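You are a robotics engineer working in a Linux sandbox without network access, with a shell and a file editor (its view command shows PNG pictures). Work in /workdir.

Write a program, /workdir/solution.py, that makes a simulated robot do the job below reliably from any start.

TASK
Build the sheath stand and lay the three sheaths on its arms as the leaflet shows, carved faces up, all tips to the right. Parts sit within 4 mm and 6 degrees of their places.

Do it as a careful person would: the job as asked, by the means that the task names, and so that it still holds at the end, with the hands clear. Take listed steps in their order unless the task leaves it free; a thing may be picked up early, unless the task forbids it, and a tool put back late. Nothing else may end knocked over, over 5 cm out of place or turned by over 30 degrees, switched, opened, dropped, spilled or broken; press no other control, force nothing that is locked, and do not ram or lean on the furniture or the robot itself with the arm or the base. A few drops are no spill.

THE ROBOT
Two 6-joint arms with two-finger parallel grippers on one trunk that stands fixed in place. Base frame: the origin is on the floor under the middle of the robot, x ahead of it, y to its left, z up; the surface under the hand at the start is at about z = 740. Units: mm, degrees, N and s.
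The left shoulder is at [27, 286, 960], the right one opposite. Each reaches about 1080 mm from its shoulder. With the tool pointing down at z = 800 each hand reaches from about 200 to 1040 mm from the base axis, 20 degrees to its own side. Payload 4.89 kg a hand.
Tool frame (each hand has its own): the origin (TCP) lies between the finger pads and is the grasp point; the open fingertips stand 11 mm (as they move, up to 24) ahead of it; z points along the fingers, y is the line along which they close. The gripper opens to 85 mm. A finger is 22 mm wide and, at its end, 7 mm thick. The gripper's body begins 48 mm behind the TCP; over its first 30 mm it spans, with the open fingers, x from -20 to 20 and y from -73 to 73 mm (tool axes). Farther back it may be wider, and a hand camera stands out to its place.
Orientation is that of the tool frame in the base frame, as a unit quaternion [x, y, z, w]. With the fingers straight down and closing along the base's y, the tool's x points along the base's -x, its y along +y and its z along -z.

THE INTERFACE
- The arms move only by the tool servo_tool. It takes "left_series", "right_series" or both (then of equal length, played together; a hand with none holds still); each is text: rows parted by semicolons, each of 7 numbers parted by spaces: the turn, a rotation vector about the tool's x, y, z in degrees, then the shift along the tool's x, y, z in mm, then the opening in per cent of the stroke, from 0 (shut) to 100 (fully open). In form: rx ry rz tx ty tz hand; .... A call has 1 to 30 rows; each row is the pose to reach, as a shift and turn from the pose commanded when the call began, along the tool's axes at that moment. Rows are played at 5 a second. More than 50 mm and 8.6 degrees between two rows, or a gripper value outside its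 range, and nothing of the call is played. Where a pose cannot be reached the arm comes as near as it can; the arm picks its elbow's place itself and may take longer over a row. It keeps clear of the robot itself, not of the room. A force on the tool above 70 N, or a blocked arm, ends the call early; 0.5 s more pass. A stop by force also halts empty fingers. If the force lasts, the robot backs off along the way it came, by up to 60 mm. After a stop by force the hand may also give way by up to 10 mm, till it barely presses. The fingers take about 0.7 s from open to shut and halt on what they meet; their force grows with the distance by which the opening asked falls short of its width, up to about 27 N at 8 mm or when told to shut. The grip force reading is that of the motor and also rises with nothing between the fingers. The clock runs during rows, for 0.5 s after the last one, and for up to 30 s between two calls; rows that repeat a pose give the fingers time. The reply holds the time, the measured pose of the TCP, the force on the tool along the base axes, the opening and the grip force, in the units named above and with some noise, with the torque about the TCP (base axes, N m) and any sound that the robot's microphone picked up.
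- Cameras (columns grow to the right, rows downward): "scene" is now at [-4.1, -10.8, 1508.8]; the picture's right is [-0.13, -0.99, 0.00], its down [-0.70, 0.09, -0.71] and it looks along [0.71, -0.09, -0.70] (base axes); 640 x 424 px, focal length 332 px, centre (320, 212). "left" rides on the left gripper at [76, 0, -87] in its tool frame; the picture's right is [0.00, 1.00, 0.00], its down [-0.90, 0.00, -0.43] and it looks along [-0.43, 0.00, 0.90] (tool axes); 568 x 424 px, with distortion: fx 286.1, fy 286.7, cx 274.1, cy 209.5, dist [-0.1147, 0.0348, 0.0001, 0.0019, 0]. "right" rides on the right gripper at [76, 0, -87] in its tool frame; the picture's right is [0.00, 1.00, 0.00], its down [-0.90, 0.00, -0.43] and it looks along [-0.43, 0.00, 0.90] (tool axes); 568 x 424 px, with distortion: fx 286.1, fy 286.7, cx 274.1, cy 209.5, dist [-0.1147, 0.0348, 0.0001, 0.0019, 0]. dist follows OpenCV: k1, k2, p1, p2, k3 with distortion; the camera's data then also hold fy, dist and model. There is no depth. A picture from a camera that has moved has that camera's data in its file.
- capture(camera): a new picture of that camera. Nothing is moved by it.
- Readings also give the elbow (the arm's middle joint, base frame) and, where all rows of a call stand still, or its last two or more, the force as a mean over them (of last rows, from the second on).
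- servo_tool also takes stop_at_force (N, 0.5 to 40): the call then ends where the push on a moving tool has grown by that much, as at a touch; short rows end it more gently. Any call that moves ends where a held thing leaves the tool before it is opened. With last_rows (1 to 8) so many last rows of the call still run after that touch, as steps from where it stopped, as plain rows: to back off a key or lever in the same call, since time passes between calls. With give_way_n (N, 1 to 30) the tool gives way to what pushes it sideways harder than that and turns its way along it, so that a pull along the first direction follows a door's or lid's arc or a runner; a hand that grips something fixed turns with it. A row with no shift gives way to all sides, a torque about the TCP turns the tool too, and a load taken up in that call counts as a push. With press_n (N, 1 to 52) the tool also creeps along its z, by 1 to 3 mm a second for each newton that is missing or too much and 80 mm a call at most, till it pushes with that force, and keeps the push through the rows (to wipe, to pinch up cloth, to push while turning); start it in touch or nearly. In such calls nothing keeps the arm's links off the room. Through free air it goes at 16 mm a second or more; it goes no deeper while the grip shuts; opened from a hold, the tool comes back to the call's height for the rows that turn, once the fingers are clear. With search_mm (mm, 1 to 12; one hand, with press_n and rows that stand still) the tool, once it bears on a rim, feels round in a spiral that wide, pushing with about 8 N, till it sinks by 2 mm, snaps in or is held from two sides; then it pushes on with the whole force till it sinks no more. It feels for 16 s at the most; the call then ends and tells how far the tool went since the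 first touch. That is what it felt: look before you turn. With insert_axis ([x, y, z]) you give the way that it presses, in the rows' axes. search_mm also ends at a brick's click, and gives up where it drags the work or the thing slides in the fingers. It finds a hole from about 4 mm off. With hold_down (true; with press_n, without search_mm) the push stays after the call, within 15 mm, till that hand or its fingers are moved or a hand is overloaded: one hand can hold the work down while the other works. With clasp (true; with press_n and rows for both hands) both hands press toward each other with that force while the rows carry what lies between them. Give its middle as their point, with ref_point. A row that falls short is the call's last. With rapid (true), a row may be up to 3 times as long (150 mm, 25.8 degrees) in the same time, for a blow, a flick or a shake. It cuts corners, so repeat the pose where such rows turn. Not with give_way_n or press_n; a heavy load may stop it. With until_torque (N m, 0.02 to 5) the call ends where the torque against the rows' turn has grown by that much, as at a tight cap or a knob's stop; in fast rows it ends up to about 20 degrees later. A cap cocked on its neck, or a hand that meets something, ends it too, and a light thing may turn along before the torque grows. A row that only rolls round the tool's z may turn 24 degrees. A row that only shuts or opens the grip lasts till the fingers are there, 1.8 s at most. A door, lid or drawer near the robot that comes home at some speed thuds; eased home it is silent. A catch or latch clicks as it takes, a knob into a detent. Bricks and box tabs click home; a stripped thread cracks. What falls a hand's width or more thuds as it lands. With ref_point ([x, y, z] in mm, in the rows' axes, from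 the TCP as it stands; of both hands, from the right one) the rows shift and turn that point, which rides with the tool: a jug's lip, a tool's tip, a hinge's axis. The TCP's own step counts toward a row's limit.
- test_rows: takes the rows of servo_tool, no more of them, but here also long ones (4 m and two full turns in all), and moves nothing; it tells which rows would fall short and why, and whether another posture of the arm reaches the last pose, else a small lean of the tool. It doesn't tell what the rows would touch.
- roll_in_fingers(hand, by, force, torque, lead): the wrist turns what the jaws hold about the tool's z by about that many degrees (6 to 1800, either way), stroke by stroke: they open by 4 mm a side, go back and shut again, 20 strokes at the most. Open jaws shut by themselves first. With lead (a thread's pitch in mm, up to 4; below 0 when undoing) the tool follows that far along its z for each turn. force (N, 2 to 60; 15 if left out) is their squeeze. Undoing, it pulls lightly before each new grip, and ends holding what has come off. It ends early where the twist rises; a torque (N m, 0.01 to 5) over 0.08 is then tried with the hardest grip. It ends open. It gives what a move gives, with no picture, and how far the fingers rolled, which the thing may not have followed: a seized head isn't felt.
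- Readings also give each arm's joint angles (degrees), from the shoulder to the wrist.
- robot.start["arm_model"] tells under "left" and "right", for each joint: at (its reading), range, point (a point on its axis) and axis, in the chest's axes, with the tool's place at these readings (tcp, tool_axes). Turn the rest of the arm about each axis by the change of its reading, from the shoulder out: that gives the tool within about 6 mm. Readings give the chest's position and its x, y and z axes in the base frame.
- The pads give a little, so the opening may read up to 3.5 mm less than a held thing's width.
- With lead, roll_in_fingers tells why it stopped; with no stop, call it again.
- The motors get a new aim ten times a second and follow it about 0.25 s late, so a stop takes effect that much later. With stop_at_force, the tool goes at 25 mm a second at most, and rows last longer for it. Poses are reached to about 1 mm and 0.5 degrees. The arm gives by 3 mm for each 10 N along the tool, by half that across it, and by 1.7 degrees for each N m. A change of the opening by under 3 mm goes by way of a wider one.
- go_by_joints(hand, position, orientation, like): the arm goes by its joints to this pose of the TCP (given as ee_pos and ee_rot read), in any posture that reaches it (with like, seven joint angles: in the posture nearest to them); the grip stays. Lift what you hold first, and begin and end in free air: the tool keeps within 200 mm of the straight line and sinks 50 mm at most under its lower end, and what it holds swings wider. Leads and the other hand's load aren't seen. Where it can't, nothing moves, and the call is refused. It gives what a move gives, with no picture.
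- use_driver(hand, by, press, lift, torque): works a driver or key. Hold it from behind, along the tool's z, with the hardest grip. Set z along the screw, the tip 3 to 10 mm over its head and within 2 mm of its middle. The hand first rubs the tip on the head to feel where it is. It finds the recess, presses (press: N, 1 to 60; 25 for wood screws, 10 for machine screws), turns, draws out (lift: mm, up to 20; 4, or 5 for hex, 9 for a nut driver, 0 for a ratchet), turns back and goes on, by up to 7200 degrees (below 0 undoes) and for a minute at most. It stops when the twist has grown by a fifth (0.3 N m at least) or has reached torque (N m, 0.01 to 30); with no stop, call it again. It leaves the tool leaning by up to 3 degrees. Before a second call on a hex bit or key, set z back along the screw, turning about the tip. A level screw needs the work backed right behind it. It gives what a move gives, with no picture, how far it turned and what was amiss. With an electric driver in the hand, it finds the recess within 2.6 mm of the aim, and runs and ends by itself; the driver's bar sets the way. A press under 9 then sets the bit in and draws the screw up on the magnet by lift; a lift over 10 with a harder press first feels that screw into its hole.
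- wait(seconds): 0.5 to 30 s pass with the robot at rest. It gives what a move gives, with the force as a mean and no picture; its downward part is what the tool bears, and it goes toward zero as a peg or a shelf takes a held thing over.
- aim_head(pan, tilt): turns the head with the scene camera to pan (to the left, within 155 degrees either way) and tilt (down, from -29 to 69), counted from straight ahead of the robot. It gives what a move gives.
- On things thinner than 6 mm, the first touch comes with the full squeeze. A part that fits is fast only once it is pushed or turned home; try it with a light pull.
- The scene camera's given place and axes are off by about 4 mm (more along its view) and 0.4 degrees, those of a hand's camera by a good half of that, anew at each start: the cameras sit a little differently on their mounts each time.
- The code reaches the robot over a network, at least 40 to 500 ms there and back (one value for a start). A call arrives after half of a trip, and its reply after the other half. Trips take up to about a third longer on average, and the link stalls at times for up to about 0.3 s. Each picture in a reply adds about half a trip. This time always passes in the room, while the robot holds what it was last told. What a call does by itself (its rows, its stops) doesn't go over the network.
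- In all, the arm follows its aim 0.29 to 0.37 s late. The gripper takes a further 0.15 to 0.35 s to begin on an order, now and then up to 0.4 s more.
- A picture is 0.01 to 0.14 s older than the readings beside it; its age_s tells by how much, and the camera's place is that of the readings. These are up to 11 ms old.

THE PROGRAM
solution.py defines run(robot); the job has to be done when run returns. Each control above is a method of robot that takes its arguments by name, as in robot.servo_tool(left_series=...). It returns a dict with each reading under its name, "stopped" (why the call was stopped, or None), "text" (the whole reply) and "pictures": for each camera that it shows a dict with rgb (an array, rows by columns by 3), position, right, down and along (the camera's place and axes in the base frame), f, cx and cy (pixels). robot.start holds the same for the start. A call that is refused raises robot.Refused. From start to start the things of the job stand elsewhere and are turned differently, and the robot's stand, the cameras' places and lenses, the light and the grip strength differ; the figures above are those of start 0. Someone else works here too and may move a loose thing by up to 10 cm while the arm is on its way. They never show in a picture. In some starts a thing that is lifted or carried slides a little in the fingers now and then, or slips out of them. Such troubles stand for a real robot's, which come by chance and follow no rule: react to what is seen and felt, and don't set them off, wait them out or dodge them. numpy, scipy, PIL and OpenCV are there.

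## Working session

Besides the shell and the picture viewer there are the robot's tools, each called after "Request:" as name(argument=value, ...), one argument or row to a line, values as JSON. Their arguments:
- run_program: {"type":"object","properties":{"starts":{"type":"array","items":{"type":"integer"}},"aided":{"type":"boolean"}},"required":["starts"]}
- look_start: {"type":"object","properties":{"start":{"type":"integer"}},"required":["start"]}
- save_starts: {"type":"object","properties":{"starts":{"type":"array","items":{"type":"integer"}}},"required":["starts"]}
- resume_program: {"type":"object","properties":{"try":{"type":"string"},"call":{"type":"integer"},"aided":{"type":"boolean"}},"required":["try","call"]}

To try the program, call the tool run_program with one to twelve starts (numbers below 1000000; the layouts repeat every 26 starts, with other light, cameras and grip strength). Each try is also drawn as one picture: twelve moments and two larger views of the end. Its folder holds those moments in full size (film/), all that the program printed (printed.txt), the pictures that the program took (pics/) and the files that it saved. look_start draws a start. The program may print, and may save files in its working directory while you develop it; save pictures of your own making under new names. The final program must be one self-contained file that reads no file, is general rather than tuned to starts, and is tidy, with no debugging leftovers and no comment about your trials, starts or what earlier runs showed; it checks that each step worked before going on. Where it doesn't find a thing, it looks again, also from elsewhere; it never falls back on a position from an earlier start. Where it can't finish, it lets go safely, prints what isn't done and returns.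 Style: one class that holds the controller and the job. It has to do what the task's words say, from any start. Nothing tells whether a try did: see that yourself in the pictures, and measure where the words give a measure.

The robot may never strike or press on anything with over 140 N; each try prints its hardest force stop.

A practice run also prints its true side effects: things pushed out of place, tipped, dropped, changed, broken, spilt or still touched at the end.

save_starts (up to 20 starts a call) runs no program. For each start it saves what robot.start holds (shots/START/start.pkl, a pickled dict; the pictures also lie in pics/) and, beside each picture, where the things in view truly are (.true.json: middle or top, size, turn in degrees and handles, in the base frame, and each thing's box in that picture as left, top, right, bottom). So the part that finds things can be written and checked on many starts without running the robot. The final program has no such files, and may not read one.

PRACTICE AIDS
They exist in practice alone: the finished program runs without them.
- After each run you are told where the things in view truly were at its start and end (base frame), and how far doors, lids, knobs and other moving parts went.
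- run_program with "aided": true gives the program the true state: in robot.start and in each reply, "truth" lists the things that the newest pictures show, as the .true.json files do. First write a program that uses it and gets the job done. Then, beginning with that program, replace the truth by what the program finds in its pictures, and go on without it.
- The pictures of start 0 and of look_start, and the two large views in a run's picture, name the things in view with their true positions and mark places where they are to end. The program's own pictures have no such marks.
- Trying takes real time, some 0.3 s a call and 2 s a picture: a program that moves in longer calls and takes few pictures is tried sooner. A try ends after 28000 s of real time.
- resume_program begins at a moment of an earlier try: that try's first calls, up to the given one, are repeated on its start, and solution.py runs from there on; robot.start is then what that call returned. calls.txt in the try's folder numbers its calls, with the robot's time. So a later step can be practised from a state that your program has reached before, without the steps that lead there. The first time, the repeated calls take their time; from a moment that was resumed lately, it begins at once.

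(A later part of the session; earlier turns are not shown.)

```bash
cd /workdir && cat src/25_robot.py src/30_vision.py
```

```text
# ---------------------------------------------------------------- the robot's body

SHOULDER = np.array([60.0, 420.0, 960.0])       # of the left arm; the right one is its mirror image
UPPER_ARM, FOREARM, WRIST_SIDE, WRIST, TOOL = 425.0, 392.0, 134.0, 100.0, 242.0
JOINT_LOW = np.array([-80, -40, 17, 5, 14, -171])
JOINT_HIGH = np.array([80, 105, 150, 265, 145, 171])
MIRROR = {"left": np.eye(4), "right": np.diag([1.0, -1, 1, 1])}
STROKE = 85.0
CAMERA = facing((-.431, 0, .9024), np.array([-.9024, 0, -.431]), (76, 0, -87))


def fingertip(width):
    """How far the fingertips stand ahead of the TCP at this opening."""
    return np.sqrt(57.15 ** 2 - (width / 2 - 4.9) ** 2) - 32.6


@lru_cache(maxsize=None)
def gripper(width):
    """Boxes round a hand, in the tool's frame, at an opening in whole mm; the four of the fingers come first."""
    half, tip = width / 2, fingertip(width)
    fingers, links = [], []
    for s in (1, -1):
        knee = (0, s * (57 + half * .2), -58 - half * .45)
        fingers += [box((-11, 11), (s * half, s * (half + 7)), (tip - 38, tip)),
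                    box((-9, 9), (s * half, s * (half + 12)), (tip - 38, tip - 4))]
        links += [box((-14, 14), (s * (half + 1), s * (half + 28)), (tip - 51, tip - 38)),
                  bar((0, s * (half + 8), tip - 40), (0, s * 12.7, -77), 20, 7),
                  bar((0, s * (half + 24), tip - 43), knee, 14, 8), bar(knee, (0, s * 30, -82), 14, 8)]
    body = [box((-20, 20), (-24, 24), (-80, -47)), box((-20, 20), (-43, 43), (-95, -66)),
            box((-61, -30), (-19, 19), (-113, -76)), box((-22, 22), (-14, 14), (-24, 3), CAMERA),
            box((30, 70), (-12, 12), (-122, -98))]
    return np.array(fingers + links + body + drum(39, (-190, -84)) + drum(43, (-298, -190)))


def hand_boxes(width):
    return gripper(int(round(min(max(width, 0), STROKE))))


def joints(hand, T):
    """Joint angles (..., 6) for tool poses, with the elbow up; the elbow's is 0 where a pose is too far."""
    T = MIRROR[hand] @ T @ MIRROR[hand]
    z = T[..., :3, 2]
    wrist = T[..., :3, 3] - TOOL * z - SHOULDER
    away = np.maximum(np.hypot(wrist[..., 0], wrist[..., 1]), WRIST_SIDE)
    pan = np.arctan2(wrist[..., 1], wrist[..., 0]) + np.arcsin(WRIST_SIDE / away)
    c, s = np.cos(pan), np.sin(pan)
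    swing = np.arccos(np.clip(z[..., 0] * s - z[..., 1] * c, -1, 1))
    pitch = np.arctan2(-z[..., 0] * c - z[..., 1] * s, -z[..., 2])
    out = wrist[..., 0] * c + wrist[..., 1] * s - WRIST * np.cos(pitch)
    up = wrist[..., 2] + WRIST * np.sin(pitch)
    elbow = np.arccos(np.clip((out ** 2 + up ** 2 - UPPER_ARM ** 2 - FOREARM ** 2) / (2 * UPPER_ARM * FOREARM), -1, 1))
    lift = np.arctan2(out, up) - np.arctan2(FOREARM * np.sin(elbow), UPPER_ARM + FOREARM * np.cos(elbow))
    axis = np.stack([c * np.cos(pitch), s * np.cos(pitch), -np.sin(pitch)], -1)
    roll = np.arctan2((axis * T[..., :3, 1]).sum(-1), -(axis * T[..., :3, 0]).sum(-1))
    return np.degrees(np.stack([-pan, lift, elbow, lift + elbow - pitch, swing, -roll], -1))


def leeway(q):
    """Degrees that the tightest joint has left; below 0 where the pose is out of reach."""
    return np.minimum(q - JOINT_LOW, JOINT_HIGH - q).min(-1)


def posture(hand, q):
    """Tool poses (n, 4, 4) and boxes round the arm's links (n, 5, 3, 5) for joint angles (n, 6)."""
    pan, lift, elbow, bend, swing, roll = np.radians(q).T[:, :, None]
    out, side = np.cos(pan) * EX - np.sin(pan) * EY, np.sin(pan) * EX + np.cos(pan) * EY
    upper, lower, axis = (np.sin(a) * out + np.cos(a) * EZ
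                          for a in (lift, lift + elbow, lift + elbow - bend + np.pi / 2))
    at_elbow = SHOULDER + UPPER_ARM * upper
    at_wrist = at_elbow + FOREARM * lower
    z = np.sin(swing) * np.cross(side, axis) - np.cos(swing) * side
    x = -np.cos(roll) * axis + np.sin(roll) * np.cross(z, axis)
    T = np.tile(np.eye(4), (len(q), 1, 1))
    T[:, :3] = np.stack([x, np.cross(z, x), z, at_wrist - WRIST_SIDE * side + WRIST * axis + TOOL * z], -1)
    links = [(upper, SHOULDER + UPPER_ARM / 2 * upper - 138 * side, (55, 55, UPPER_ARM / 2)),
             (lower, at_elbow - 72 * side, (58, 130, 58)),
             (lower, at_elbow + FOREARM / 2 * lower - 7 * side, (42, 42, FOREARM / 2)),
             (axis, at_wrist - 20 * side, (41, 75, 41)), (axis, at_wrist - WRIST_SIDE * side, (41, 41, 54))]
    boxes = np.stack([np.stack([np.cross(side, along), side, along, middle, np.broadcast_to(half, middle.shape)], -1)
                      for along, middle, half in links], 1)
    return MIRROR[hand] @ T @ MIRROR[hand], placed(MIRROR[hand], boxes)


def limb(hand, T, width):
    """Boxes round one arm and its hand."""
    return np.concatenate([placed(T, hand_boxes(width)), posture(hand, joints(hand, T[None]))[1][0]])


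# ---------------------------------------------------------------- pictures

# Hues as (log red/green, log green/blue), counted from the table's own: the two ends of each one's range.
HUES = {"table": ((0, 0), (.01, .01)), "oak": ((.13, .13), (.22, .27)), "rosewood": ((.12, -.055), (.21, -.03)),
        "red": ((.38, .02), (.65, .08)), "pale": ((.02, .115), (.05, .17)), "brass": ((-.02, .3), (.25, 1.2)),
        "grey": ((-.13, -.11), (-.3, -.35))}
FAR = 560.0                         # what is farther from a camera is too small to judge
SEEK = (9, 7, 5, 4, 3, 2)           # how far, in pixels, each round of a fit looks for an edge
COLOUR_AXES = np.array([[.5, .6, .4], [1.8, -1.8, 0], [.5, .9, -1.4]], np.float32)


def hues_of(rgb):
    """For each pixel: log red/green, log green/blue and log brightness."""
    r, g, b = cv2.split(np.log(cv2.GaussianBlur(rgb.astype(np.float32), (0, 0), .7) + 4))
    return np.dstack([r - g, g - b, g])


def commonest(hues, start, radii):
    """The densest hue near a first guess, with its brightness."""
    for radius in radii:
        near = np.linalg.norm(hues[:, :2] - start[:2], axis=1) < radius
        if near.sum() > 300:
            start = np.median(hues[near], axis=0)
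    return start


def materials(hues, table):
    """For each material, a picture of how likely each pixel is to show it."""
    light = hues[..., 2] - table[2]
    u, v = hues[..., 0] - table[0] + .06 * light, hues[..., 1] - table[1] + .04 * light
    spread = .028 + .9 * np.exp(-hues[..., 2])
    odds = {}
    for name, (a, b) in HUES.items():
        du, dv = b[0] - a[0], b[1] - a[1]
        share = np.clip(((u - a[0]) * du + (v - a[1]) * dv) / (du * du + dv * dv), 0, 1)
        miss = np.hypot(u - a[0] - share * du, v - a[1] - share * dv) / spread
        odds[name] = (1 + miss * miss / 6) ** -4 * (.3 if name == "brass" else 1)
    odds["pale"] = odds["pale"] / (1 + np.exp(-(light + .25) * 8))
    total = sum(odds.values()) + 1e-3
    shares = {name: (p / total).astype(np.float32) for name, p in odds.items()}
    shares["paper"] = (shares["grey"] * (light > .1)).astype(np.float32)
    return shares


def project(view, local):
    """Pixel places of points given in the camera's frame."""
    depth = np.maximum(local[..., 2], 1.0)
    x, y = local[..., 0] / depth, local[..., 1] / depth
    k1, k2, p1, p2, k3 = view.dist
    r = np.minimum(x * x + y * y, 3.0)
    gain = 1 + r * (k1 + r * (k2 + r * k3))
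    return np.stack([(x * gain + 2 * p1 * x * y + p2 * (r + 2 * x * x)) * view.fx + view.cx,
                     (y * gain + 2 * p2 * x * y + p1 * (r + 2 * y * y)) * view.fy + view.cy], -1)


def within(view, pixels, margin=3):
    rows, columns = view.rgb.shape[:2]
    return ((pixels > margin) & (pixels < np.array([columns, rows]) - 1 - margin)).all(-1)


def sample(image, pixels):
    """The image's values at an (n, m) array of pixel places."""
    pixels = pixels.astype(np.float32)
    return cv2.remap(image, pixels[..., 0], pixels[..., 1], cv2.INTER_LINEAR, borderMode=cv2.BORDER_REPLICATE)


def edges_seen(model, T, eye, screens):
    """Indices of the edge points that show from the eye when the part stands at T, and how much would unscreened."""
    local = carry(inverse(T), eye)
    sight = unit(local - model.points)
    one, two = ((n * sight).sum(1) for n in model.normals)
    most, least = np.maximum(one, two), np.minimum(one, two)
    outline = (most > 0) & (least <= 0)
    shown = np.select([model.sharpness == SMOOTH, model.sharpness == RIDGE],
                      [outline, outline & (most > .1) | (least > .15)], least > .15)
    index = np.nonzero(shown & (np.abs((model.along * sight).sum(1)) < .95))[0]
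    index = index[~hidden(model.points[index], local, model.core, -0.4)]
    return index[~hidden(carry(T, model.points[index]), eye, screens, 0.5)], model.share[index].sum()


def edge_lines(view, model, T, index):
    """For edge points of a part at T in the camera's frame: where they show, how far each can be trusted,
    and how it moves across its edge with the part's and the camera's pose."""
    local = carry(T, model.points[index])
    pixels = project(view, local)
    along = unit(project(view, local + model.along[index] @ T[:3, :3].T) - pixels)
    normals = np.stack([-along[:, 1], along[:, 0]], 1)
    pull = ((project(view, local + np.eye(3)[:, None] * .1) - pixels) * normals).sum(2).T * 10
    own = pull @ T[:3, :3]
    inside = within(view, pixels) & (local[:, 2] > 30) & (local[:, 2] < FAR)
    return Record(pixels=pixels, normals=normals, share=model.share[index] * inside,
                  blur=np.hypot(1, .5 * view.fx / np.maximum(local[:, 2], 30)),
                  by_part=np.hstack([own, np.radians(np.cross(model.points[index], own))]),
                  by_camera=-np.hstack([pull, np.radians(np.cross(local, pull))]))


def nearest_edges(view, pixels, normals, reach):
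    """Offset along each normal to the likeliest edge in the picture, and how clear that edge is."""
    steps = np.arange(-reach - 1.5, reach + 1.75, 0.5)
    line = pixels[:, None] + normals[:, None] * steps[:, None]
    side = np.stack([normals[:, 1], -normals[:, 0]], 1)[:, None]
    profile = sum(sample(view.soft, line + side * k) for k in (-1, 0, 1)) / 3
    slope = np.linalg.norm(profile[:, 4:] - profile[:, :-4], axis=2)
    level = profile[..., :1].mean(1) + 30
    steps, before, here, after = steps[3:-3], slope[:, :-2], slope[:, 1:-1], slope[:, 2:]
    clear = np.where((here >= before) & (here > after), 1 - np.exp(-(here / level / 0.09) ** 2), 0)
    best = (clear * (here / level) ** .3 * np.exp(-(steps / reach) ** 2)).argmax(1)
    pick = np.arange(len(best)), best
    bend = np.minimum(before[pick] - 2 * here[pick] + after[pick], -1e-6)
    return steps[best] + np.clip((before[pick] - after[pick]) / bend / 4, -.3, .3), clear[pick]


def outline_mask(view, boxes):
    """Picture mask of what the boxes cover."""
    mask = np.zeros(view.rgb.shape[:2], np.uint8)
    if len(boxes):
        for local in carry(inverse(view.T), corners_of(boxes)):
            if local[:, 2].min() > 8:
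                hull = cv2.convexHull(np.round(project(view, local) * 4).astype(np.int32))
                cv2.fillConvexPoly(mask, hull, 1, shift=2)
    return mask


def plan_view(views, stuff, grid, screens):
    """How surely each point of a level grid shows the material (-1 to 1; 0 where no picture sees it)."""
    total, weights = np.zeros(grid.shape[:2]), np.zeros(grid.shape[:2])
    for view in views:
        blind = cv2.dilate(outline_mask(view, np.concatenate([screens, view.body])), np.ones((3, 3), np.uint8))
        local = carry(inverse(view.T), grid)
        pixels = project(view, local)
        seen = within(view, pixels) & (local[..., 2] > 30) & (sample(blind, pixels) == 0)
        weight = seen * ((view.T[2, 3] - grid[0, 0, 2]) / np.linalg.norm(local, axis=-1)) ** 4
        total += weight * (2 * sample(view.stuff[stuff], pixels) - 1)
        weights += weight
    return (total / (weights + .01)).astype(np.float32)


def matches(evidence, cell, half, count):
    """The best places for a rectangle on a plan view: (score, row, column, heading)."""
    reach = int(np.hypot(*half) / cell) + 7
    i, j = np.mgrid[-reach:reach + 1, -reach:reach + 1] * cell
    best, turns = np.full(evidence.shape, -9.0), np.zeros(evidence.shape)
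    for turn in np.arange(0, 180, 5) if half[0] > 1.5 * half[1] else [0]:
        c, s, _ = heading(turn)
        beyond = np.maximum(np.abs(i * c + j * s) - half[0], np.abs(j * c - i * s) - half[1])
        inner, outer = beyond < 0, (beyond > 4) & (beyond < 11)
        kernel = (inner / inner.sum() - .5 * outer / outer.sum()).astype(np.float32)
        score = cv2.filter2D(evidence, -1, kernel, borderType=cv2.BORDER_CONSTANT) / 1.5
        turns[score > best] = turn
        best = np.maximum(best, score)
    found = []
    for _ in range(count):
        row, column = np.unravel_index(best.argmax(), best.shape)
        found.append((best[row, column], row, column, turns[row, column]))
        across, along = np.mgrid[:best.shape[0], :best.shape[1]]
        c, s, _ = heading(turns[row, column])
        i, j = (across - row) * cell, (along - column) * cell
        best[(np.abs(i * c + j * s) < half[0]) & (np.abs(j * c - i * s) < half[1] + 8)] = -9
    return found


def lying(model, up, at, turn, level=TABLE):
    """Pose of a part that rests with one of its axes up and its longest level axis at a heading."""
    long = np.eye(3)[np.argmax(model.half * (np.abs(up) < .5))]
    T = facing(EZ, heading(turn)) @ inverse(facing(up, long))
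    T[:3, 3] = at[0], at[1], level - (model.corners @ up).min()
    return T


def firmness(shifts, turns):
    """Weights for a fit, from how far each shift (mm) and turn (degrees) may well be off."""
    return np.diag(1 / np.concatenate([np.broadcast_to(shifts, 3), np.broadcast_to(turns, 3)]) ** 2.0)


def firmness_about(axis, along, across, about, tilt):
    """The same, for a thing that can go wrong in one way along an axis and in another across it."""
    one = np.outer(axis, axis)
    weights = np.zeros((6, 6))
    weights[:3, :3] = one / along ** 2 + (np.eye(3) - one) / across ** 2
    weights[3:, 3:] = one / about ** 2 + (np.eye(3) - one) / tilt ** 2
    return weights


def resting(T):
    """Fit weights for a part that lies on the table."""
    return firmness_about(T[2, :3], .03, 30, 20, .03)


def fit(guesses, views, reaches, mount_weights=np.eye(12) * 1e7):
    """Moves each guess (model, T, firm, screens, hand) till its edges lie on those in the pictures.

    A guess with a hand has its T in that tool's frame. Each guess gets a score from 0 to 1, and the
    share of it that the best view shows. The mounts of the hand cameras are fitted too, as far as
    their weights allow; their corrections and new weights are returned.
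    """
    mounts = {hand: np.eye(4) for hand in HANDS}
    firsts = np.array([*mounts.values()] + [guess.T for guess in guesses])
    for round_, reach in enumerate((*reaches, reaches[-1])):
        backs = inverse(np.array([*mounts.values()] + [guess.T for guess in guesses])) @ firsts
        normal = block_diag(mount_weights, *(guess.firm for guess in guesses))
        pull = normal @ np.hstack([backs[:, :3, 3], turn_of(backs)]).ravel()
        for k, guess in enumerate(guesses):
            agreeing, seen, guess.sight = 0.0, 3.0, 0.0
            if round_ % 3 == 0:
                guess.shown = {}
            for n, view in enumerate(views):
                eye = view.T @ mounts[view.hand]
                T = view.tools[guess.hand] @ guess.T if guess.hand else guess.T
                if n not in guess.shown:
                    guess.shown[n] = edges_seen(guess.model, T, eye[:3, 3], np.concatenate([guess.screens, view.body]))
                index, whole = guess.shown[n]
                if len(index) < 4:
                    continue
                rows = edge_lines(view, guess.model, inverse(eye) @ T, index)
                offset, clear = nearest_edges(view, rows.pixels, rows.normals, reach)
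                weight = clear * rows.share / rows.blur ** 2 / (1 + (offset * 3.5 / reach) ** 2) ** 2
                change = np.hstack([rows.by_camera, rows.by_part])
                slots = np.r_[np.arange(6) + 6 * HANDS.index(view.hand), np.arange(6) + 12 + 6 * k]
                normal[np.ix_(slots, slots)] += change.T @ (change * weight[:, None])
                pull[slots] += change.T @ (weight * offset)
                beside = rows.pixels[:, None] + rows.normals[:, None] * [[-1.5], [1.5]]
                own_stuff = sample(view.stuff[guess.model.stuff], beside).max(1)
                agreeing += rows.share @ (clear * np.exp(-(offset / rows.blur / 1.1) ** 2) * (.5 + .5 * own_stuff))
                seen += rows.share.sum()
                guess.sight = max(guess.sight, rows.share.sum() / whole)
            guess.score = agreeing / seen
        if round_ < len(reaches):
            steps = [pose(step[:3], step[3:]) for step in np.linalg.solve(normal, pull).reshape(-1, 6)]
            mounts = {hand: mounts[hand] @ step for hand, step in zip(HANDS, steps)}
            for guess, step in zip(guesses, steps[2:]):
                guess.T = guess.T @ step
    return mounts, inverse(inverse(normal)[:12, :12])


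def refit(guess, views, starts=()):
    """The guess fitted close to where it is, unless it fits clearly better farther off or from another start."""
    rivals = [Record(**{**vars(guess), "T": T}) for T in (guess.T, *starts)]
    fit([guess], views, (3, 3, 2, 2))
    fit(rivals if guess.score < .6 else rivals[:1], views, SEEK)
    return max([guess] + rivals[:None if guess.score < .6 else 1], key=lambda one: one.score - .06 * (one is not guess))


def weights_from(view, eye, model, T, screens):
    """The fit weights that a picture from the eye's pose would give for a part at T."""
    rows = edge_lines(view, model, inverse(eye) @ T, edges_seen(model, T, eye[:3, 3], screens)[0])
    return rows.by_part.T @ (rows.by_part * (rows.share / rows.blur ** 2 / 2)[:, None])


def doubt(weights, point):
    """How far a point of a part may well be off, in mm, under these fit weights."""
    change = np.hstack([np.eye(3), np.radians(np.cross(np.eye(3), point)).T])
    return np.sqrt(np.trace(change @ inverse(weights) @ change.T))


def make_view(picture, hand, mount, table, tools, body):
    """A picture made ready for fitting; its table hue is found anew, starting from the given one."""
    axes = Rotation.from_matrix(np.column_stack([picture[k] for k in ("right", "down", "along")])).as_matrix()
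    view = Record(hand=hand, rgb=picture["rgb"], T=pose(picture["position"], axes) @ mount, tools=tools, body=body,
                  fx=picture["f"], fy=picture.get("fy", picture["f"]), cx=picture["cx"], cy=picture["cy"],
                  dist=picture.get("dist", np.zeros(5)))
    view.soft = cv2.GaussianBlur(view.rgb.astype(np.float32), (0, 0), .6) @ COLOUR_AXES.T
    hues = hues_of(view.rgb)
    local = carry(inverse(view.T), level_grid((680, 1060), (-540, 540), 5.0))
    pixels = project(view, local)
    on_table = sample(hues, pixels)[within(view, pixels) & (local[..., 2] > 30)]
    view.table = (commonest(on_table, np.median(on_table, axis=0), (.1, .06, .04, .03)) if table is None
                  else commonest(on_table, table, (.04, .03)))
    view.stuff = materials(hues, view.table)
    return view


def level_grid(x, y, cell, level=TABLE):
    return np.stack(np.meshgrid(np.arange(*x, cell), np.arange(*y, cell), [level], indexing="ij"), -1)[:, :, 0]


def find_leaflet(views):
    """Pose of the middle of the leaflet's lower edge, with x leading away behind it, or None."""
    grid = level_grid((850, 1300), (-600, 600), 3.0)
    paper = cv2.blur(plan_view(views, "paper", grid, np.zeros((0, 3, 5))), (5, 3)) > 0
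    rows = paper.argmax(0)
    edge = grid[rows, np.arange(len(rows))][paper.any(0)]
    best, found = 40, None
    for turn in np.arange(-30, 31, .5):
        away = edge @ heading(turn)
        on_line = np.abs(away - away[:, None]) < 3
        if len(edge) and on_line.sum(1).max() > best:
            points = edge[on_line[on_line.sum(1).argmax()]]
            best, found = len(points), pose(np.percentile(points, (2, 98), axis=0).mean(0), EZ * turn)
    return found


def find_lying(model, views, screens, wanted, rests, region):
    """Guesses for parts of one kind that lie on the table, the best first; screens hide what is known."""
    guesses, cell = [], 2.0 if model.half.max() < 50 else 3.0
    for axis in dict.fromkeys(np.abs(up).argmax() for up in rests):
        grid = level_grid(*region, cell, TABLE + 1.2 * model.half[axis])
        half = np.sort(np.delete(model.half, axis))[::-1]
        for score, row, column, turn in matches(plan_view(views, model.stuff, grid, screens), cell, half, wanted + 2):
            if score < .2:
                break
            at = grid[row, column]
            turns = turn + np.arange(0, 360, 180 if half[0] > 1.5 * half[1] or axis == 2 else 30)
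            ways = [lying(model, up, at + heading(way) * slide, way) for up in rests if up[axis] for way in turns
                    for slide in ((0,) if half[0] < 115 else (-9, 0, 9))]
            ways = [Record(model=model, T=T, firm=resting(T), screens=screens, hand=None) for T in ways]
            fit(ways, sorted(views, key=lambda view: -sight_of(view, at))[:3], SEEK)
            guesses += ways
    chosen = []
    for guess in sorted(guesses, key=lambda guess: -guess.score):
        taken = [placed(other.T, model.boxes) for other in chosen] + [screens]
        if guess.sight > .3 and gaps(placed(guess.T, model.boxes)[None], np.concatenate(taken))[0] > -3:
            chosen.append(guess)
    return chosen[:wanted]


def sight_of(view, point):
    """How well a view shows a point: 0 if not at all, more from nearer and nearer the picture's middle."""
    local = carry(inverse(view.T), point)
    shown = within(view, project(view, local), 15) and not hidden(point[None], view.T[:3, 3], view.body)[0]
    return shown * max(local[2], 0) ** 2 / np.linalg.norm(local) ** 3
```

```bash
cd /workdir && cat src/35_grips.py && sed -n 1,270p src/40_class.py
```

```text
# ---------------------------------------------------------------- grips and paths

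DEPTH = 12.0                        # how far the fingertips reach past the point that they pinch
PLAY = 12.0                         # how much wider than a part the fingers open
STANDOFF = 60.0                     # how far behind its grip a hand stops to look


def backed(tools, distance):
    """Tool poses moved back along their own z."""
    return shifted(tools, -tools[..., :3, 2] * np.asarray(distance)[..., None])


def hands_at(tools, widths):
    """Boxes (n, k, 3, 5) round a hand at each of the poses and openings."""
    return placed(tools, np.array([hand_boxes(width) for width in widths]))


def lowest(boxes):
    return (boxes[..., 2, 3] - (np.abs(boxes[..., 2, :3]) * boxes[..., 4]).sum(-1)).min(-1)


def subset(grips, index):
    return Record(tools=grips.tools[index], widths=grips.widths[index], costs=grips.costs[index])


@lru_cache(maxsize=None)
def grips_of(name):
    """Every way to pinch a part: the tool's poses in its frame, the widths, and how poor each grip is."""
    model, found = KIT[name], []
    for axis, width, points in model.pinches:
        for point, side, turn in product(points, (1, -1), range(0, 360, 10)):
            z = pose(turn=axis * turn)[:3, :3] @ np.roll(axis, 1)
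            found.append((facing(z, axis * side, point + z * (DEPTH - fingertip(width))), width,
                          (np.linalg.norm(point - model.balance) / 40) ** 2))
    grips = Record(**{key: np.array(column) for key, column in zip(("tools", "widths", "costs"), zip(*found))})
    opened, shut = hands_at(grips.tools, grips.widths + PLAY), hands_at(grips.tools, grips.widths)
    grips = subset(grips, (gaps(opened, model.boxes, 3) > 2) & (gaps(shut[:, 4:], model.boxes, 3) > 0))
    count = len(model.twins) if len(model.twins) > 2 else 1
    return Record(tools=(model.twins[:count, None] @ grips.tools).reshape(-1, 4, 4),
                  widths=np.tile(grips.widths, count), costs=np.tile(grips.costs, count))


def grips_from_above(name, T):
    """The grips on a part at T that come from above, each drawn back till its fingertips clear the table."""
    grips = grips_of(name)
    grips = subset(grips, (T @ grips.tools)[:, 2, 2] < -.6)
    tools = T @ grips.tools
    back = np.maximum(TABLE + 1.5 - lowest(hands_at(tools, grips.widths)[:, :4]), 0) / -tools[:, 2, 2]
    grips.tools, grips.costs = backed(grips.tools, back), grips.costs * 4 + (back / 9) ** 2
    return subset(grips, back < DEPTH + 2)


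def room_at(hand, tools, widths, fixed, limit=20.0):
    """Gap between an arm and the fixed boxes or the table at each tool pose, less a margin for its bulky parts."""
    q = joints(hand, tools)
    hands, links = hands_at(tools, widths), posture(hand, q)[1]
    return np.min([gaps(hands[:, :4], fixed, limit), gaps(hands[:, 4:], fixed, limit + 2) - 2,
                   gaps(links, fixed, limit + 8) - 8, lowest(np.hstack([hands[:, 4:], links])) - TABLE - 5,
                   np.where((leeway(q) > 0) & (lowest(hands[:, :4]) > TABLE), limit, -99)], axis=0)


def strain(hand, tools, widths, way, fixed, costs, enough=40):
    """The costs plus a charge for each tight place; infinite where there is no room.

    At each pose the hand has to come or go along its fingers while they are open, and along the
    shifts of the way while they are shut. Only the most promising poses are examined.
    """
    ends = [tools, backed(tools, STANDOFF), shifted(tools, way[-1])]
    slack = np.min([leeway(joints(hand, end)) for end in ends], axis=0)
    costs = np.where(slack > 2, costs + 8 / np.maximum(slack, 1), np.inf)
    order = np.argsort(costs)[:np.isfinite(costs).sum()]
    result = np.full(len(costs), np.inf)
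    for start in range(0, min(len(order), 6000), 150):
        index, gap = order[start:start + 150], 20.0
        for shift, back, extra in ([(0, b, PLAY) for b in (0, 20, 40, STANDOFF)] + [(s, 0, 0) for s in (0, *way)]):
            if len(index):
                poses = backed(shifted(tools[index], shift), back)
                gap = np.minimum(gap, room_at(hand, poses, widths[index] + extra, fixed))
                index, gap = index[gap > 1], gap[gap > 1]
        result[index] = costs[index] + 10 / (gap + 1)
        if np.isfinite(result).sum() >= enough:
            break
    return result


def effort(a, b):
    """Rough seconds that an arm needs between two sets of joint angles."""
    return np.linalg.norm((a - b) * (1.6, 1.6, 1.2, 1, 1, .8), axis=-1) / 40


def sweep(hand, a, b, mm, degrees):
    """Tool poses from one set of joint angles to another, in steps no longer than those given."""
    probe = posture(hand, np.linspace(a, b, 13))[0]
    far, turn = apart(probe[:-1], probe[1:])
    count = max(int(np.ceil(12 * max(far.max() / mm, turn.max() / degrees))), 1)
    return posture(hand, np.linspace(a, b, count + 1))[0]


def straight(A, B, mm=40.0, degrees=7.5):
    """Tool poses along the straight line from A to B, without A."""
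    far, turn = apart(A, B)
    count = max(int(np.ceil(max(far / mm, turn / degrees))), 1)
    return [between(A, B, (k + 1) / count) for k in range(count)]


def slides(T, moves, count):
    """Poses (n, count, 4, 4) of a part that slides from T by each move (x, y, turn); the shift is done early."""
    shares = np.linspace(0, 1, count)
    turns = Rotation.from_rotvec(np.outer(moves[:, 2, None] * shares, EZ), degrees=True).as_matrix()
    poses = np.tile(T, (len(moves), count, 1, 1))
    poses[..., :3, :3] = turns.reshape(-1, count, 3, 3) @ T[:3, :3]
    poses[..., :2, 3] += moves[:, None, :2] * np.minimum(2.5 * shares, 1)[:, None]
    return poses


def grazes(ways, fixed):
    """Which ways, each a row of boxes, come near the fixed boxes, and nearer than they begin."""
    return gaps(ways, fixed, 20) < gaps(ways[:, :1], fixed, 20) - 2


def route(hand, start, goal, width, load, fixed):
    """Tool poses of a free way from start to goal for a hand with a load (boxes in its frame), or None."""
    def room(tools):
        gap = room_at(hand, tools, np.full(len(tools), width), fixed)
        if len(load):
            loads = placed(tools, load)
            gap = np.min([gap, gaps(loads, fixed, 20), lowest(loads) - TABLE], axis=0)
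        return np.minimum(gap, np.maximum(lowest(placed(tools, hand_boxes(width)[:4])) - TABLE - 15, 1))

    def free(a, b):
        tools = sweep(hand, a, b, 12, 4)
        ways = [np.add(*apart(end, tools)) for end in (start, goal)]
        needed = np.minimum(15, np.min([gap - 1 + way / 8 for gap, way in zip(end_gaps, ways)], axis=0))
        return (room(tools) >= needed).all()

    end_gaps = np.minimum(room(np.array([start, goal])), 10)
    side = MIRROR[hand][1, 1]
    stops = [start, goal]
    stops += [shifted(backed(end, back), shift) for end in (start, goal) for back in (0, 70)
              for shift in ((0, 0, 0), (0, 0, 50), (0, 0, 130), (0, 0, 240), (-70, 0, 40), (-30, 120 * side, 90))]
    stops += [shifted(between(start, goal, .5), (x, 0, z)) for x in (0, -90) for z in (80, 200)]
    stops += [pose((620, y * side, 1080), end[:3, :3]) for y in (150, 400) for end in (start, goal, PARKED[hand])]
    q = joints(hand, np.array(stops))
    q = q[(leeway(q) > 1) & (room(np.array(stops)) > 5) | (np.arange(len(q)) < 2)]
    lengths, known = effort(q[:, None], q) + .3, set()
    for _ in range(400):
        before = dijkstra(lengths, indices=1, return_predecessors=True)[1]
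        if before[0] < 0:
            return None
        path = [0]
        while path[-1] != 1:
            path.append(before[path[-1]])
        for i, j in zip(path, path[1:]):
            if (i, j) not in known and not free(q[i], q[j]):
                lengths[i, j] = lengths[j, i] = np.inf
                break
            known.add((i, j))
        else:
            return [T for i, j in zip(path, path[1:]) for T in sweep(hand, q[i], q[j], 42, 7.6)[1:]]
    return None


def camera_at(place, turn=0.0, pitch=0.0):
    """Tool pose that has its camera at the place, turned about the vertical and pitched forward from straight down."""
    T = pose(turn=EZ * turn) @ pose(turn=-EY * pitch) @ facing(-EZ, EY)
    return shifted(T, place - carry(T, CAMERA[:3, 3]))


TURNS = np.array([pose(turn=R) for R in Rotation.random(500, 0).as_matrix()])
PARKED = {hand: MIRROR[hand] @ camera_at((480, 380, 1160), 0, 5) @ MIRROR[hand] for hand in HANDS}


# ---------------------------------------------------------------- the job

def joint(out, depth, force, tips, slack, beyond=.5, lean=np.eye(4), way=None, release=PLAY + 1):
    """How a kind of part goes to its seat, in the base's frame.

    out, depth: the way out of the joint, and how deep it is. force: the push that means it has caught.
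    tips: the part's points that have to meet the joint. slack: how far it may shift and turn once it is in.
    beyond: how far it is pushed past its seat. lean: its pose in the hand at that time, from the seat.
    way: the shifts by which it leaves the joint. release: how much the fingers open to let it go.
    """
    way = np.array([out * (depth + 3), out * (depth + 15)] if way is None else way)
    return Record(out=out, depth=depth, force=force, tips=np.array(tips, float), firm=firmness(*slack),
                  beyond=beyond, lean=lean, way=way, release=release)


ENDS = [(-POST_X, 0, 0), (POST_X, 0, 0)]
JOINTS = {"upright": joint(EZ, 20, 8, [(0, 0, -113)], ((2, 2, .15), (.3, .3, 1.5))),
          "rail": joint(EZ, 26, 5, ENDS, (2, 1)),
          "arm": joint(-EY, 20.5, 2, [(0, 42.7, -5.6)], (2, 3), 1.0),
          "finial": joint(EZ, 11.5, 4, [(0, 0, -14.5)], (2, 3)),
          "sheath": joint(EZ, 0, 1.5, ENDS, ((4, 4, .3), (1.5, .2, 3)), 2.0, pose((0, 5, 5.5), -EX * 18),
                          [(0, -24 * k, 3 + 6.5 * k) for k in range(4)], 31)}
POSTS = [pose((x, POST_Y, 107)) for x in (-POST_X, POST_X)]

# The leaflet's steps: the kind of part and its seat in the base's frame.
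STEPS = [Record(number=k, name=name, seat=seat, joint=JOINTS[name.split()[-1]]) for k, (name, seat) in enumerate(chain(
    [("upright", post) for post in POSTS],
    [("rail", pose((0, POST_Y + 14.1, 195.7)))],
    [("arm", post @ pose((0, -49.3, z + 5.6))) for z in HOLES_Z for post in POSTS],
    [("finial", post @ pose((0, DOWEL_Y, 116.7))) for post in POSTS],
    [(name + " sheath", pose((0, -26, 121.2 + z))) for name, z in zip(("dark", "red", "pale"), HOLES_Z)]))]

LIFT = np.array([(0, 0, 20), (0, 0, 45)])
SURVEY = [((640, 330, 1200), 0, -2), ((720, 260, 1150), 0, 14), ((800, 450, 1080), -75, 12)]
SURE = .42                          # the score from which a fit is believed
NOTHING = np.zeros((0, 3, 5))


class StandBuilder:
    """Builds the sheath stand and lays the sheaths on it. A step that goes wrong raises RuntimeError."""

    def __init__(self, robot):
        self.robot = robot
        self.parts = [Record(number=k, name=name, model=KIT[name], T=None, last=None, hand=None, seat=None, step=None)
                      for k, name in enumerate(["base"] + [step.name for step in STEPS])]
        self.base = self.parts[0]
        self.mounts = {hand: np.eye(4) for hand in HANDS}
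        self.mount_weights = block_diag(*[firmness(3, .4)] * 2)
        self.table_hue = dict.fromkeys(HANDS)
        self.room = self.reserved = NOTHING
        self.zone = self.site = self.lens = None
        self.ready = self.reviewed = False
        self.read(robot.start)
        self.opening = dict.fromkeys(HANDS, STROKE)

    # ------------------------------------------------------------ moving

    def read(self, reply):
        self.reply = reply
        self.tool = {hand: pose(reply[hand + "_ee_pos"], Rotation.from_quat(reply[hand + "_ee_rot"]).as_matrix())
                     for hand in HANDS}
        self.width = {hand: reply[hand + "_grip_width"] for hand in HANDS}
        for part in self.parts:
            if part.hand:
                part.T = self.tool[part.hand] @ part.held

    def load_of(self, hand):
        return next((part for part in self.parts if part.hand == hand), None)

    def arm(self, hand):
        return limb(hand, self.tool[hand], self.width[hand])

    def things(self, *left_out):
        """Boxes round the room's things and all parts whose place is known."""
        return np.concatenate([self.room] + [placed(part.T, part.model.boxes) for part in self.parts
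                                             if part.T is not None and part not in left_out])

    def servo(self, hand, poses, **options):
        """One call: the tool goes through the poses. Returns why it was stopped, or None."""
        rows = [[*turn_of(step), *step[:3, 3], self.opening[hand] / STROKE * 100]
                for step in inverse(self.tool[hand]) @ np.array(poses)]
        series = ";".join(" ".join(f"{value:.3f}" for value in row) for row in rows)
        self.read(self.robot.servo_tool(**{hand + "_series": series}, **options))
        part = self.load_of(hand)
        if part and self.width[hand] < part.width - 6:
            self.lose(part)
            raise RuntimeError(f"the {part.name} slipped out of the {hand} hand")
        return self.reply["stopped"]

    def follow(self, hand, poses):
        """Takes the tool through free air, in as many calls as it needs."""
        poses = list(poses)
        while poses:
            poses = straight(self.tool[hand], poses[0], 48, 8.3) + poses[1:]
            stopped = self.servo(hand, poses[:30])
            far, turn = apart(self.tool[hand], poses[:30][-1])
            if stopped or far > 15 or turn > 5:
                raise RuntimeError(f"the {hand} arm did not get there: {stopped or 'it fell short'}")
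            poses = poses[30:]

    def glide(self, hand, goal, mm=25.0):
        self.follow(hand, straight(self.tool[hand], goal, mm, 5) + [goal])

    def settle(self, hand, goal, points, tolerance, axis):
        """Glides to the goal and corrects till some points of the tool's frame are right, seen along an axis."""
        for _ in range(4):
            self.glide(hand, goal, 10)
            if np.linalg.norm(np.cross(carry(self.tool[hand] - goal, points), axis), axis=1).max() < tolerance:
                break

    def push(self, hand, shift, force, mm=1.5):
        """Moves the tool slowly in a straight line till it meets a force. Returns whether it did."""
        goal = shifted(self.tool[hand], shift)
        poses = straight(self.tool[hand], goal, max(mm, np.linalg.norm(shift) / 28))
        return bool(self.servo(hand, poses + [goal], stop_at_force=force))

    def set_opening(self, hand, width):
        self.opening[hand] = min(width, STROKE)
        self.servo(hand, [self.tool[hand]])

    def route_to(self, hand, goal):
        part = self.load_of(hand)
        load = placed(part.held, part.model.boxes) if part else ()
        fixed = np.concatenate([self.things(part), self.arm(OTHER[hand])])
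        return route(hand, self.tool[hand], goal, max(self.width[hand], self.opening[hand]), load, fixed)

    def travel(self, hand, goal, beyond=()):
        """Goes to the goal round all that is known; the other arm makes room for it and for the poses beyond."""
        other, poses = OTHER[hand], np.array([goal, *beyond])
        crowded = room_at(hand, poses, np.full(len(poses), self.width[hand]), self.arm(other), 40).min() < 20
        way = None if crowded and not self.load_of(other) else self.route_to(hand, goal)
        if way is None and not self.load_of(other):
            self.park(other)
            way = self.route_to(hand, goal)
        if way is None:
            raise RuntimeError(f"no free way for the {hand} arm")
        self.follow(hand, way + [goal])

    def park(self, hand):
        """Takes an arm out of the way; if the other one bars it, that goes first."""
        for mover in (hand, OTHER[hand], hand):
            if apart(self.tool[hand], PARKED[hand])[0] > 20:
                self.follow(mover, self.route_to(mover, PARKED[mover]) or [])
        if apart(self.tool[hand], PARKED[hand])[0] > 20:
            raise RuntimeError(f"no free way to park the {hand} arm")

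    # ------------------------------------------------------------ looking

    def view(self, hand):
        picture = self.robot.capture(camera=hand)["pictures"][hand]
        view = make_view(picture, hand, self.mounts[hand], self.table_hue[hand], dict(self.tool),
                         np.concatenate([self.arm(h) for h in HANDS]))
        if self.table_hue[hand] is None:
            self.table_hue[hand] = view.table
        self.lens = view
        return view

    def guess(self, part):
        """What is known of a part's pose, as the start of a fit."""
        if part.hand:
            firm = firmness_about(part.held[1, :3], .15, 6, 1.5 if part.name == "finial" else 6, .25)
        else:
            firm = part.step.joint.firm if part.step else resting(part.T)
        return Record(model=part.model, T=part.held if part.hand else part.T, firm=firm, hand=part.hand,
                      screens=self.things(part))

    def lying_parts(self):
        return [part for part in self.parts if part.hand is None and part.seat is None]

    def missing(self):
        return [part for part in self.parts if part.T is None]

    def lose(self, part):
        part.last = part.last if part.T is None else part.T[:3, 3]
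        part.T = part.hand = part.seat = part.step = None

    def search(self, views, rests=None):
        """Looks in the views for the parts whose place is not known, the large ones first."""
        for name in sorted({part.name for part in self.missing()}, key=lambda name: -KIT[name].half.prod()):
            parts, model = [part for part in self.missing() if part.name == name], KIT[name]
            found = find_lying(model, views, self.things(), len(parts), model.rests[:rests or None],
                               ((520, 1200), (-760, 720)))
            for part, guess in zip(parts, found):
                if guess.score > (SURE if rests is None else SURE / 2):
                    self.put(part, guess.T)

    def observe(self, views):
        """Follows the lying parts in the views; one that is not where it was is looked for."""
        parts = [part for part in self.lying_parts() if part.T is not None]
        guesses = [self.guess(part) for part in parts]
        fit(guesses, views, SEEK)
        for part, guess in zip(parts, guesses):
            if guess.sight > .5 and guess.score > SURE:
                self.put(part, guess.T)
            elif guess.sight > .6 and guess.score < SURE * .8:
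                self.lose(part)
        self.search(views)

    def put(self, part, T):
        """Notes where a part is; what is mounted goes with the base."""
        if part is self.base:
            for other in self.parts:
                if other.seat is not None:
                    other.T = T @ other.seat
        part.T = T

    def overview(self):
        """Pictures of the whole table from both hands."""
        views = []
        for place, turn, pitch in SURVEY:
            for hand in HANDS:
                self.opening[hand] = STROKE
                self.travel(hand, MIRROR[hand] @ camera_at(place, turn, pitch) @ MIRROR[hand])
            views += [self.view(hand) for hand in HANDS]
        return views

    def calibrate(self, guesses, views, reaches):
        """Fits the guesses, and learns from them how the cameras sit on the hands."""
        corrections, weights = fit(guesses, views, reaches, self.mount_weights)
        self.mount_weights = inverse(inverse(weights) + inverse(block_diag(*[firmness(.15, .025)] * 2)))
        for hand in HANDS:
            self.mounts[hand] = self.mounts[hand] @ corrections[hand]
        for view in views:
            view.T = view.T @ corrections[view.hand]

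    def survey(self):
        """The first look: finds the leaflet and all parts, and learns how the cameras sit."""
        views = self.overview()
        for hand in HANDS:
            self.travel(hand, MIRROR[hand] @ camera_at((760, 120, 1050), 60, -5) @ MIRROR[hand])
            views.append(self.view(hand))
        leaflet = find_leaflet(views)
        if leaflet is None:
            raise RuntimeError("the leaflet was not found")
        self.room = np.array([box((-8, 8), (-218, 218), (0, 305), leaflet @ pose(turn=EY * 27))])
        self.search(views, 2)
        found = [part for part in self.parts if part.T is not None]
        guesses = [self.guess(part) for part in found]
        self.calibrate(guesses, views, (8, 8, 6, 6, 4, 4, 3, 3, 2, 2))
        for part, guess in zip(found, guesses):
            part.T = guess.T if guess.score > SURE and part.name == "upright" else None
        self.search(views, 1)
        self.search(views)
        points = corners_of(self.things()[1:]).reshape(-1, 3)
        self.zone = np.minimum(points.min(0)[:2], (620, -480)), np.maximum(points.max(0)[:2], (0, 480))
        wall = min(self.base.T[1, 3] - 775, -660)
        self.room = np.concatenate([self.room, [box((-500, 1500), (wall - 99, wall), (0, 2000)),
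                                                box((500, 1500), (wall + 1500, 1500), (0, 1050))]])

    def look_around(self):
        """Looks for the missing parts: first where they were last, then all over the table."""
        places = [(*part.last[:2], TABLE) for part in self.missing() if part.last is not None] * 2
        places += [(x, y, TABLE) for x in (860, 680, 1030) for y in (0, 220, -220, 440, -440, 620, -620)]
        views = []
        for k, place in enumerate(np.array(places, float)):
            hands = sorted(HANDS, key=lambda hand: -place[1] * MIRROR[hand][1, 1] + 300 * (hand == HANDS[k % 2]))
            for hand in hands:
                if not self.load_of(hand):
                    self.opening[hand] = STROKE
                    if self.take_vantage(hand, place, [], NOTHING, (55, 70), (260, 320)):
                        views.append(self.view(hand))
                        self.observe(views[-3:])
                        break
            if not self.missing():
                return
        raise RuntimeError(f"the {self.missing()[0].name} was not found")

    def vantages(self, hand, target, parts, busy, rises, distances):
```

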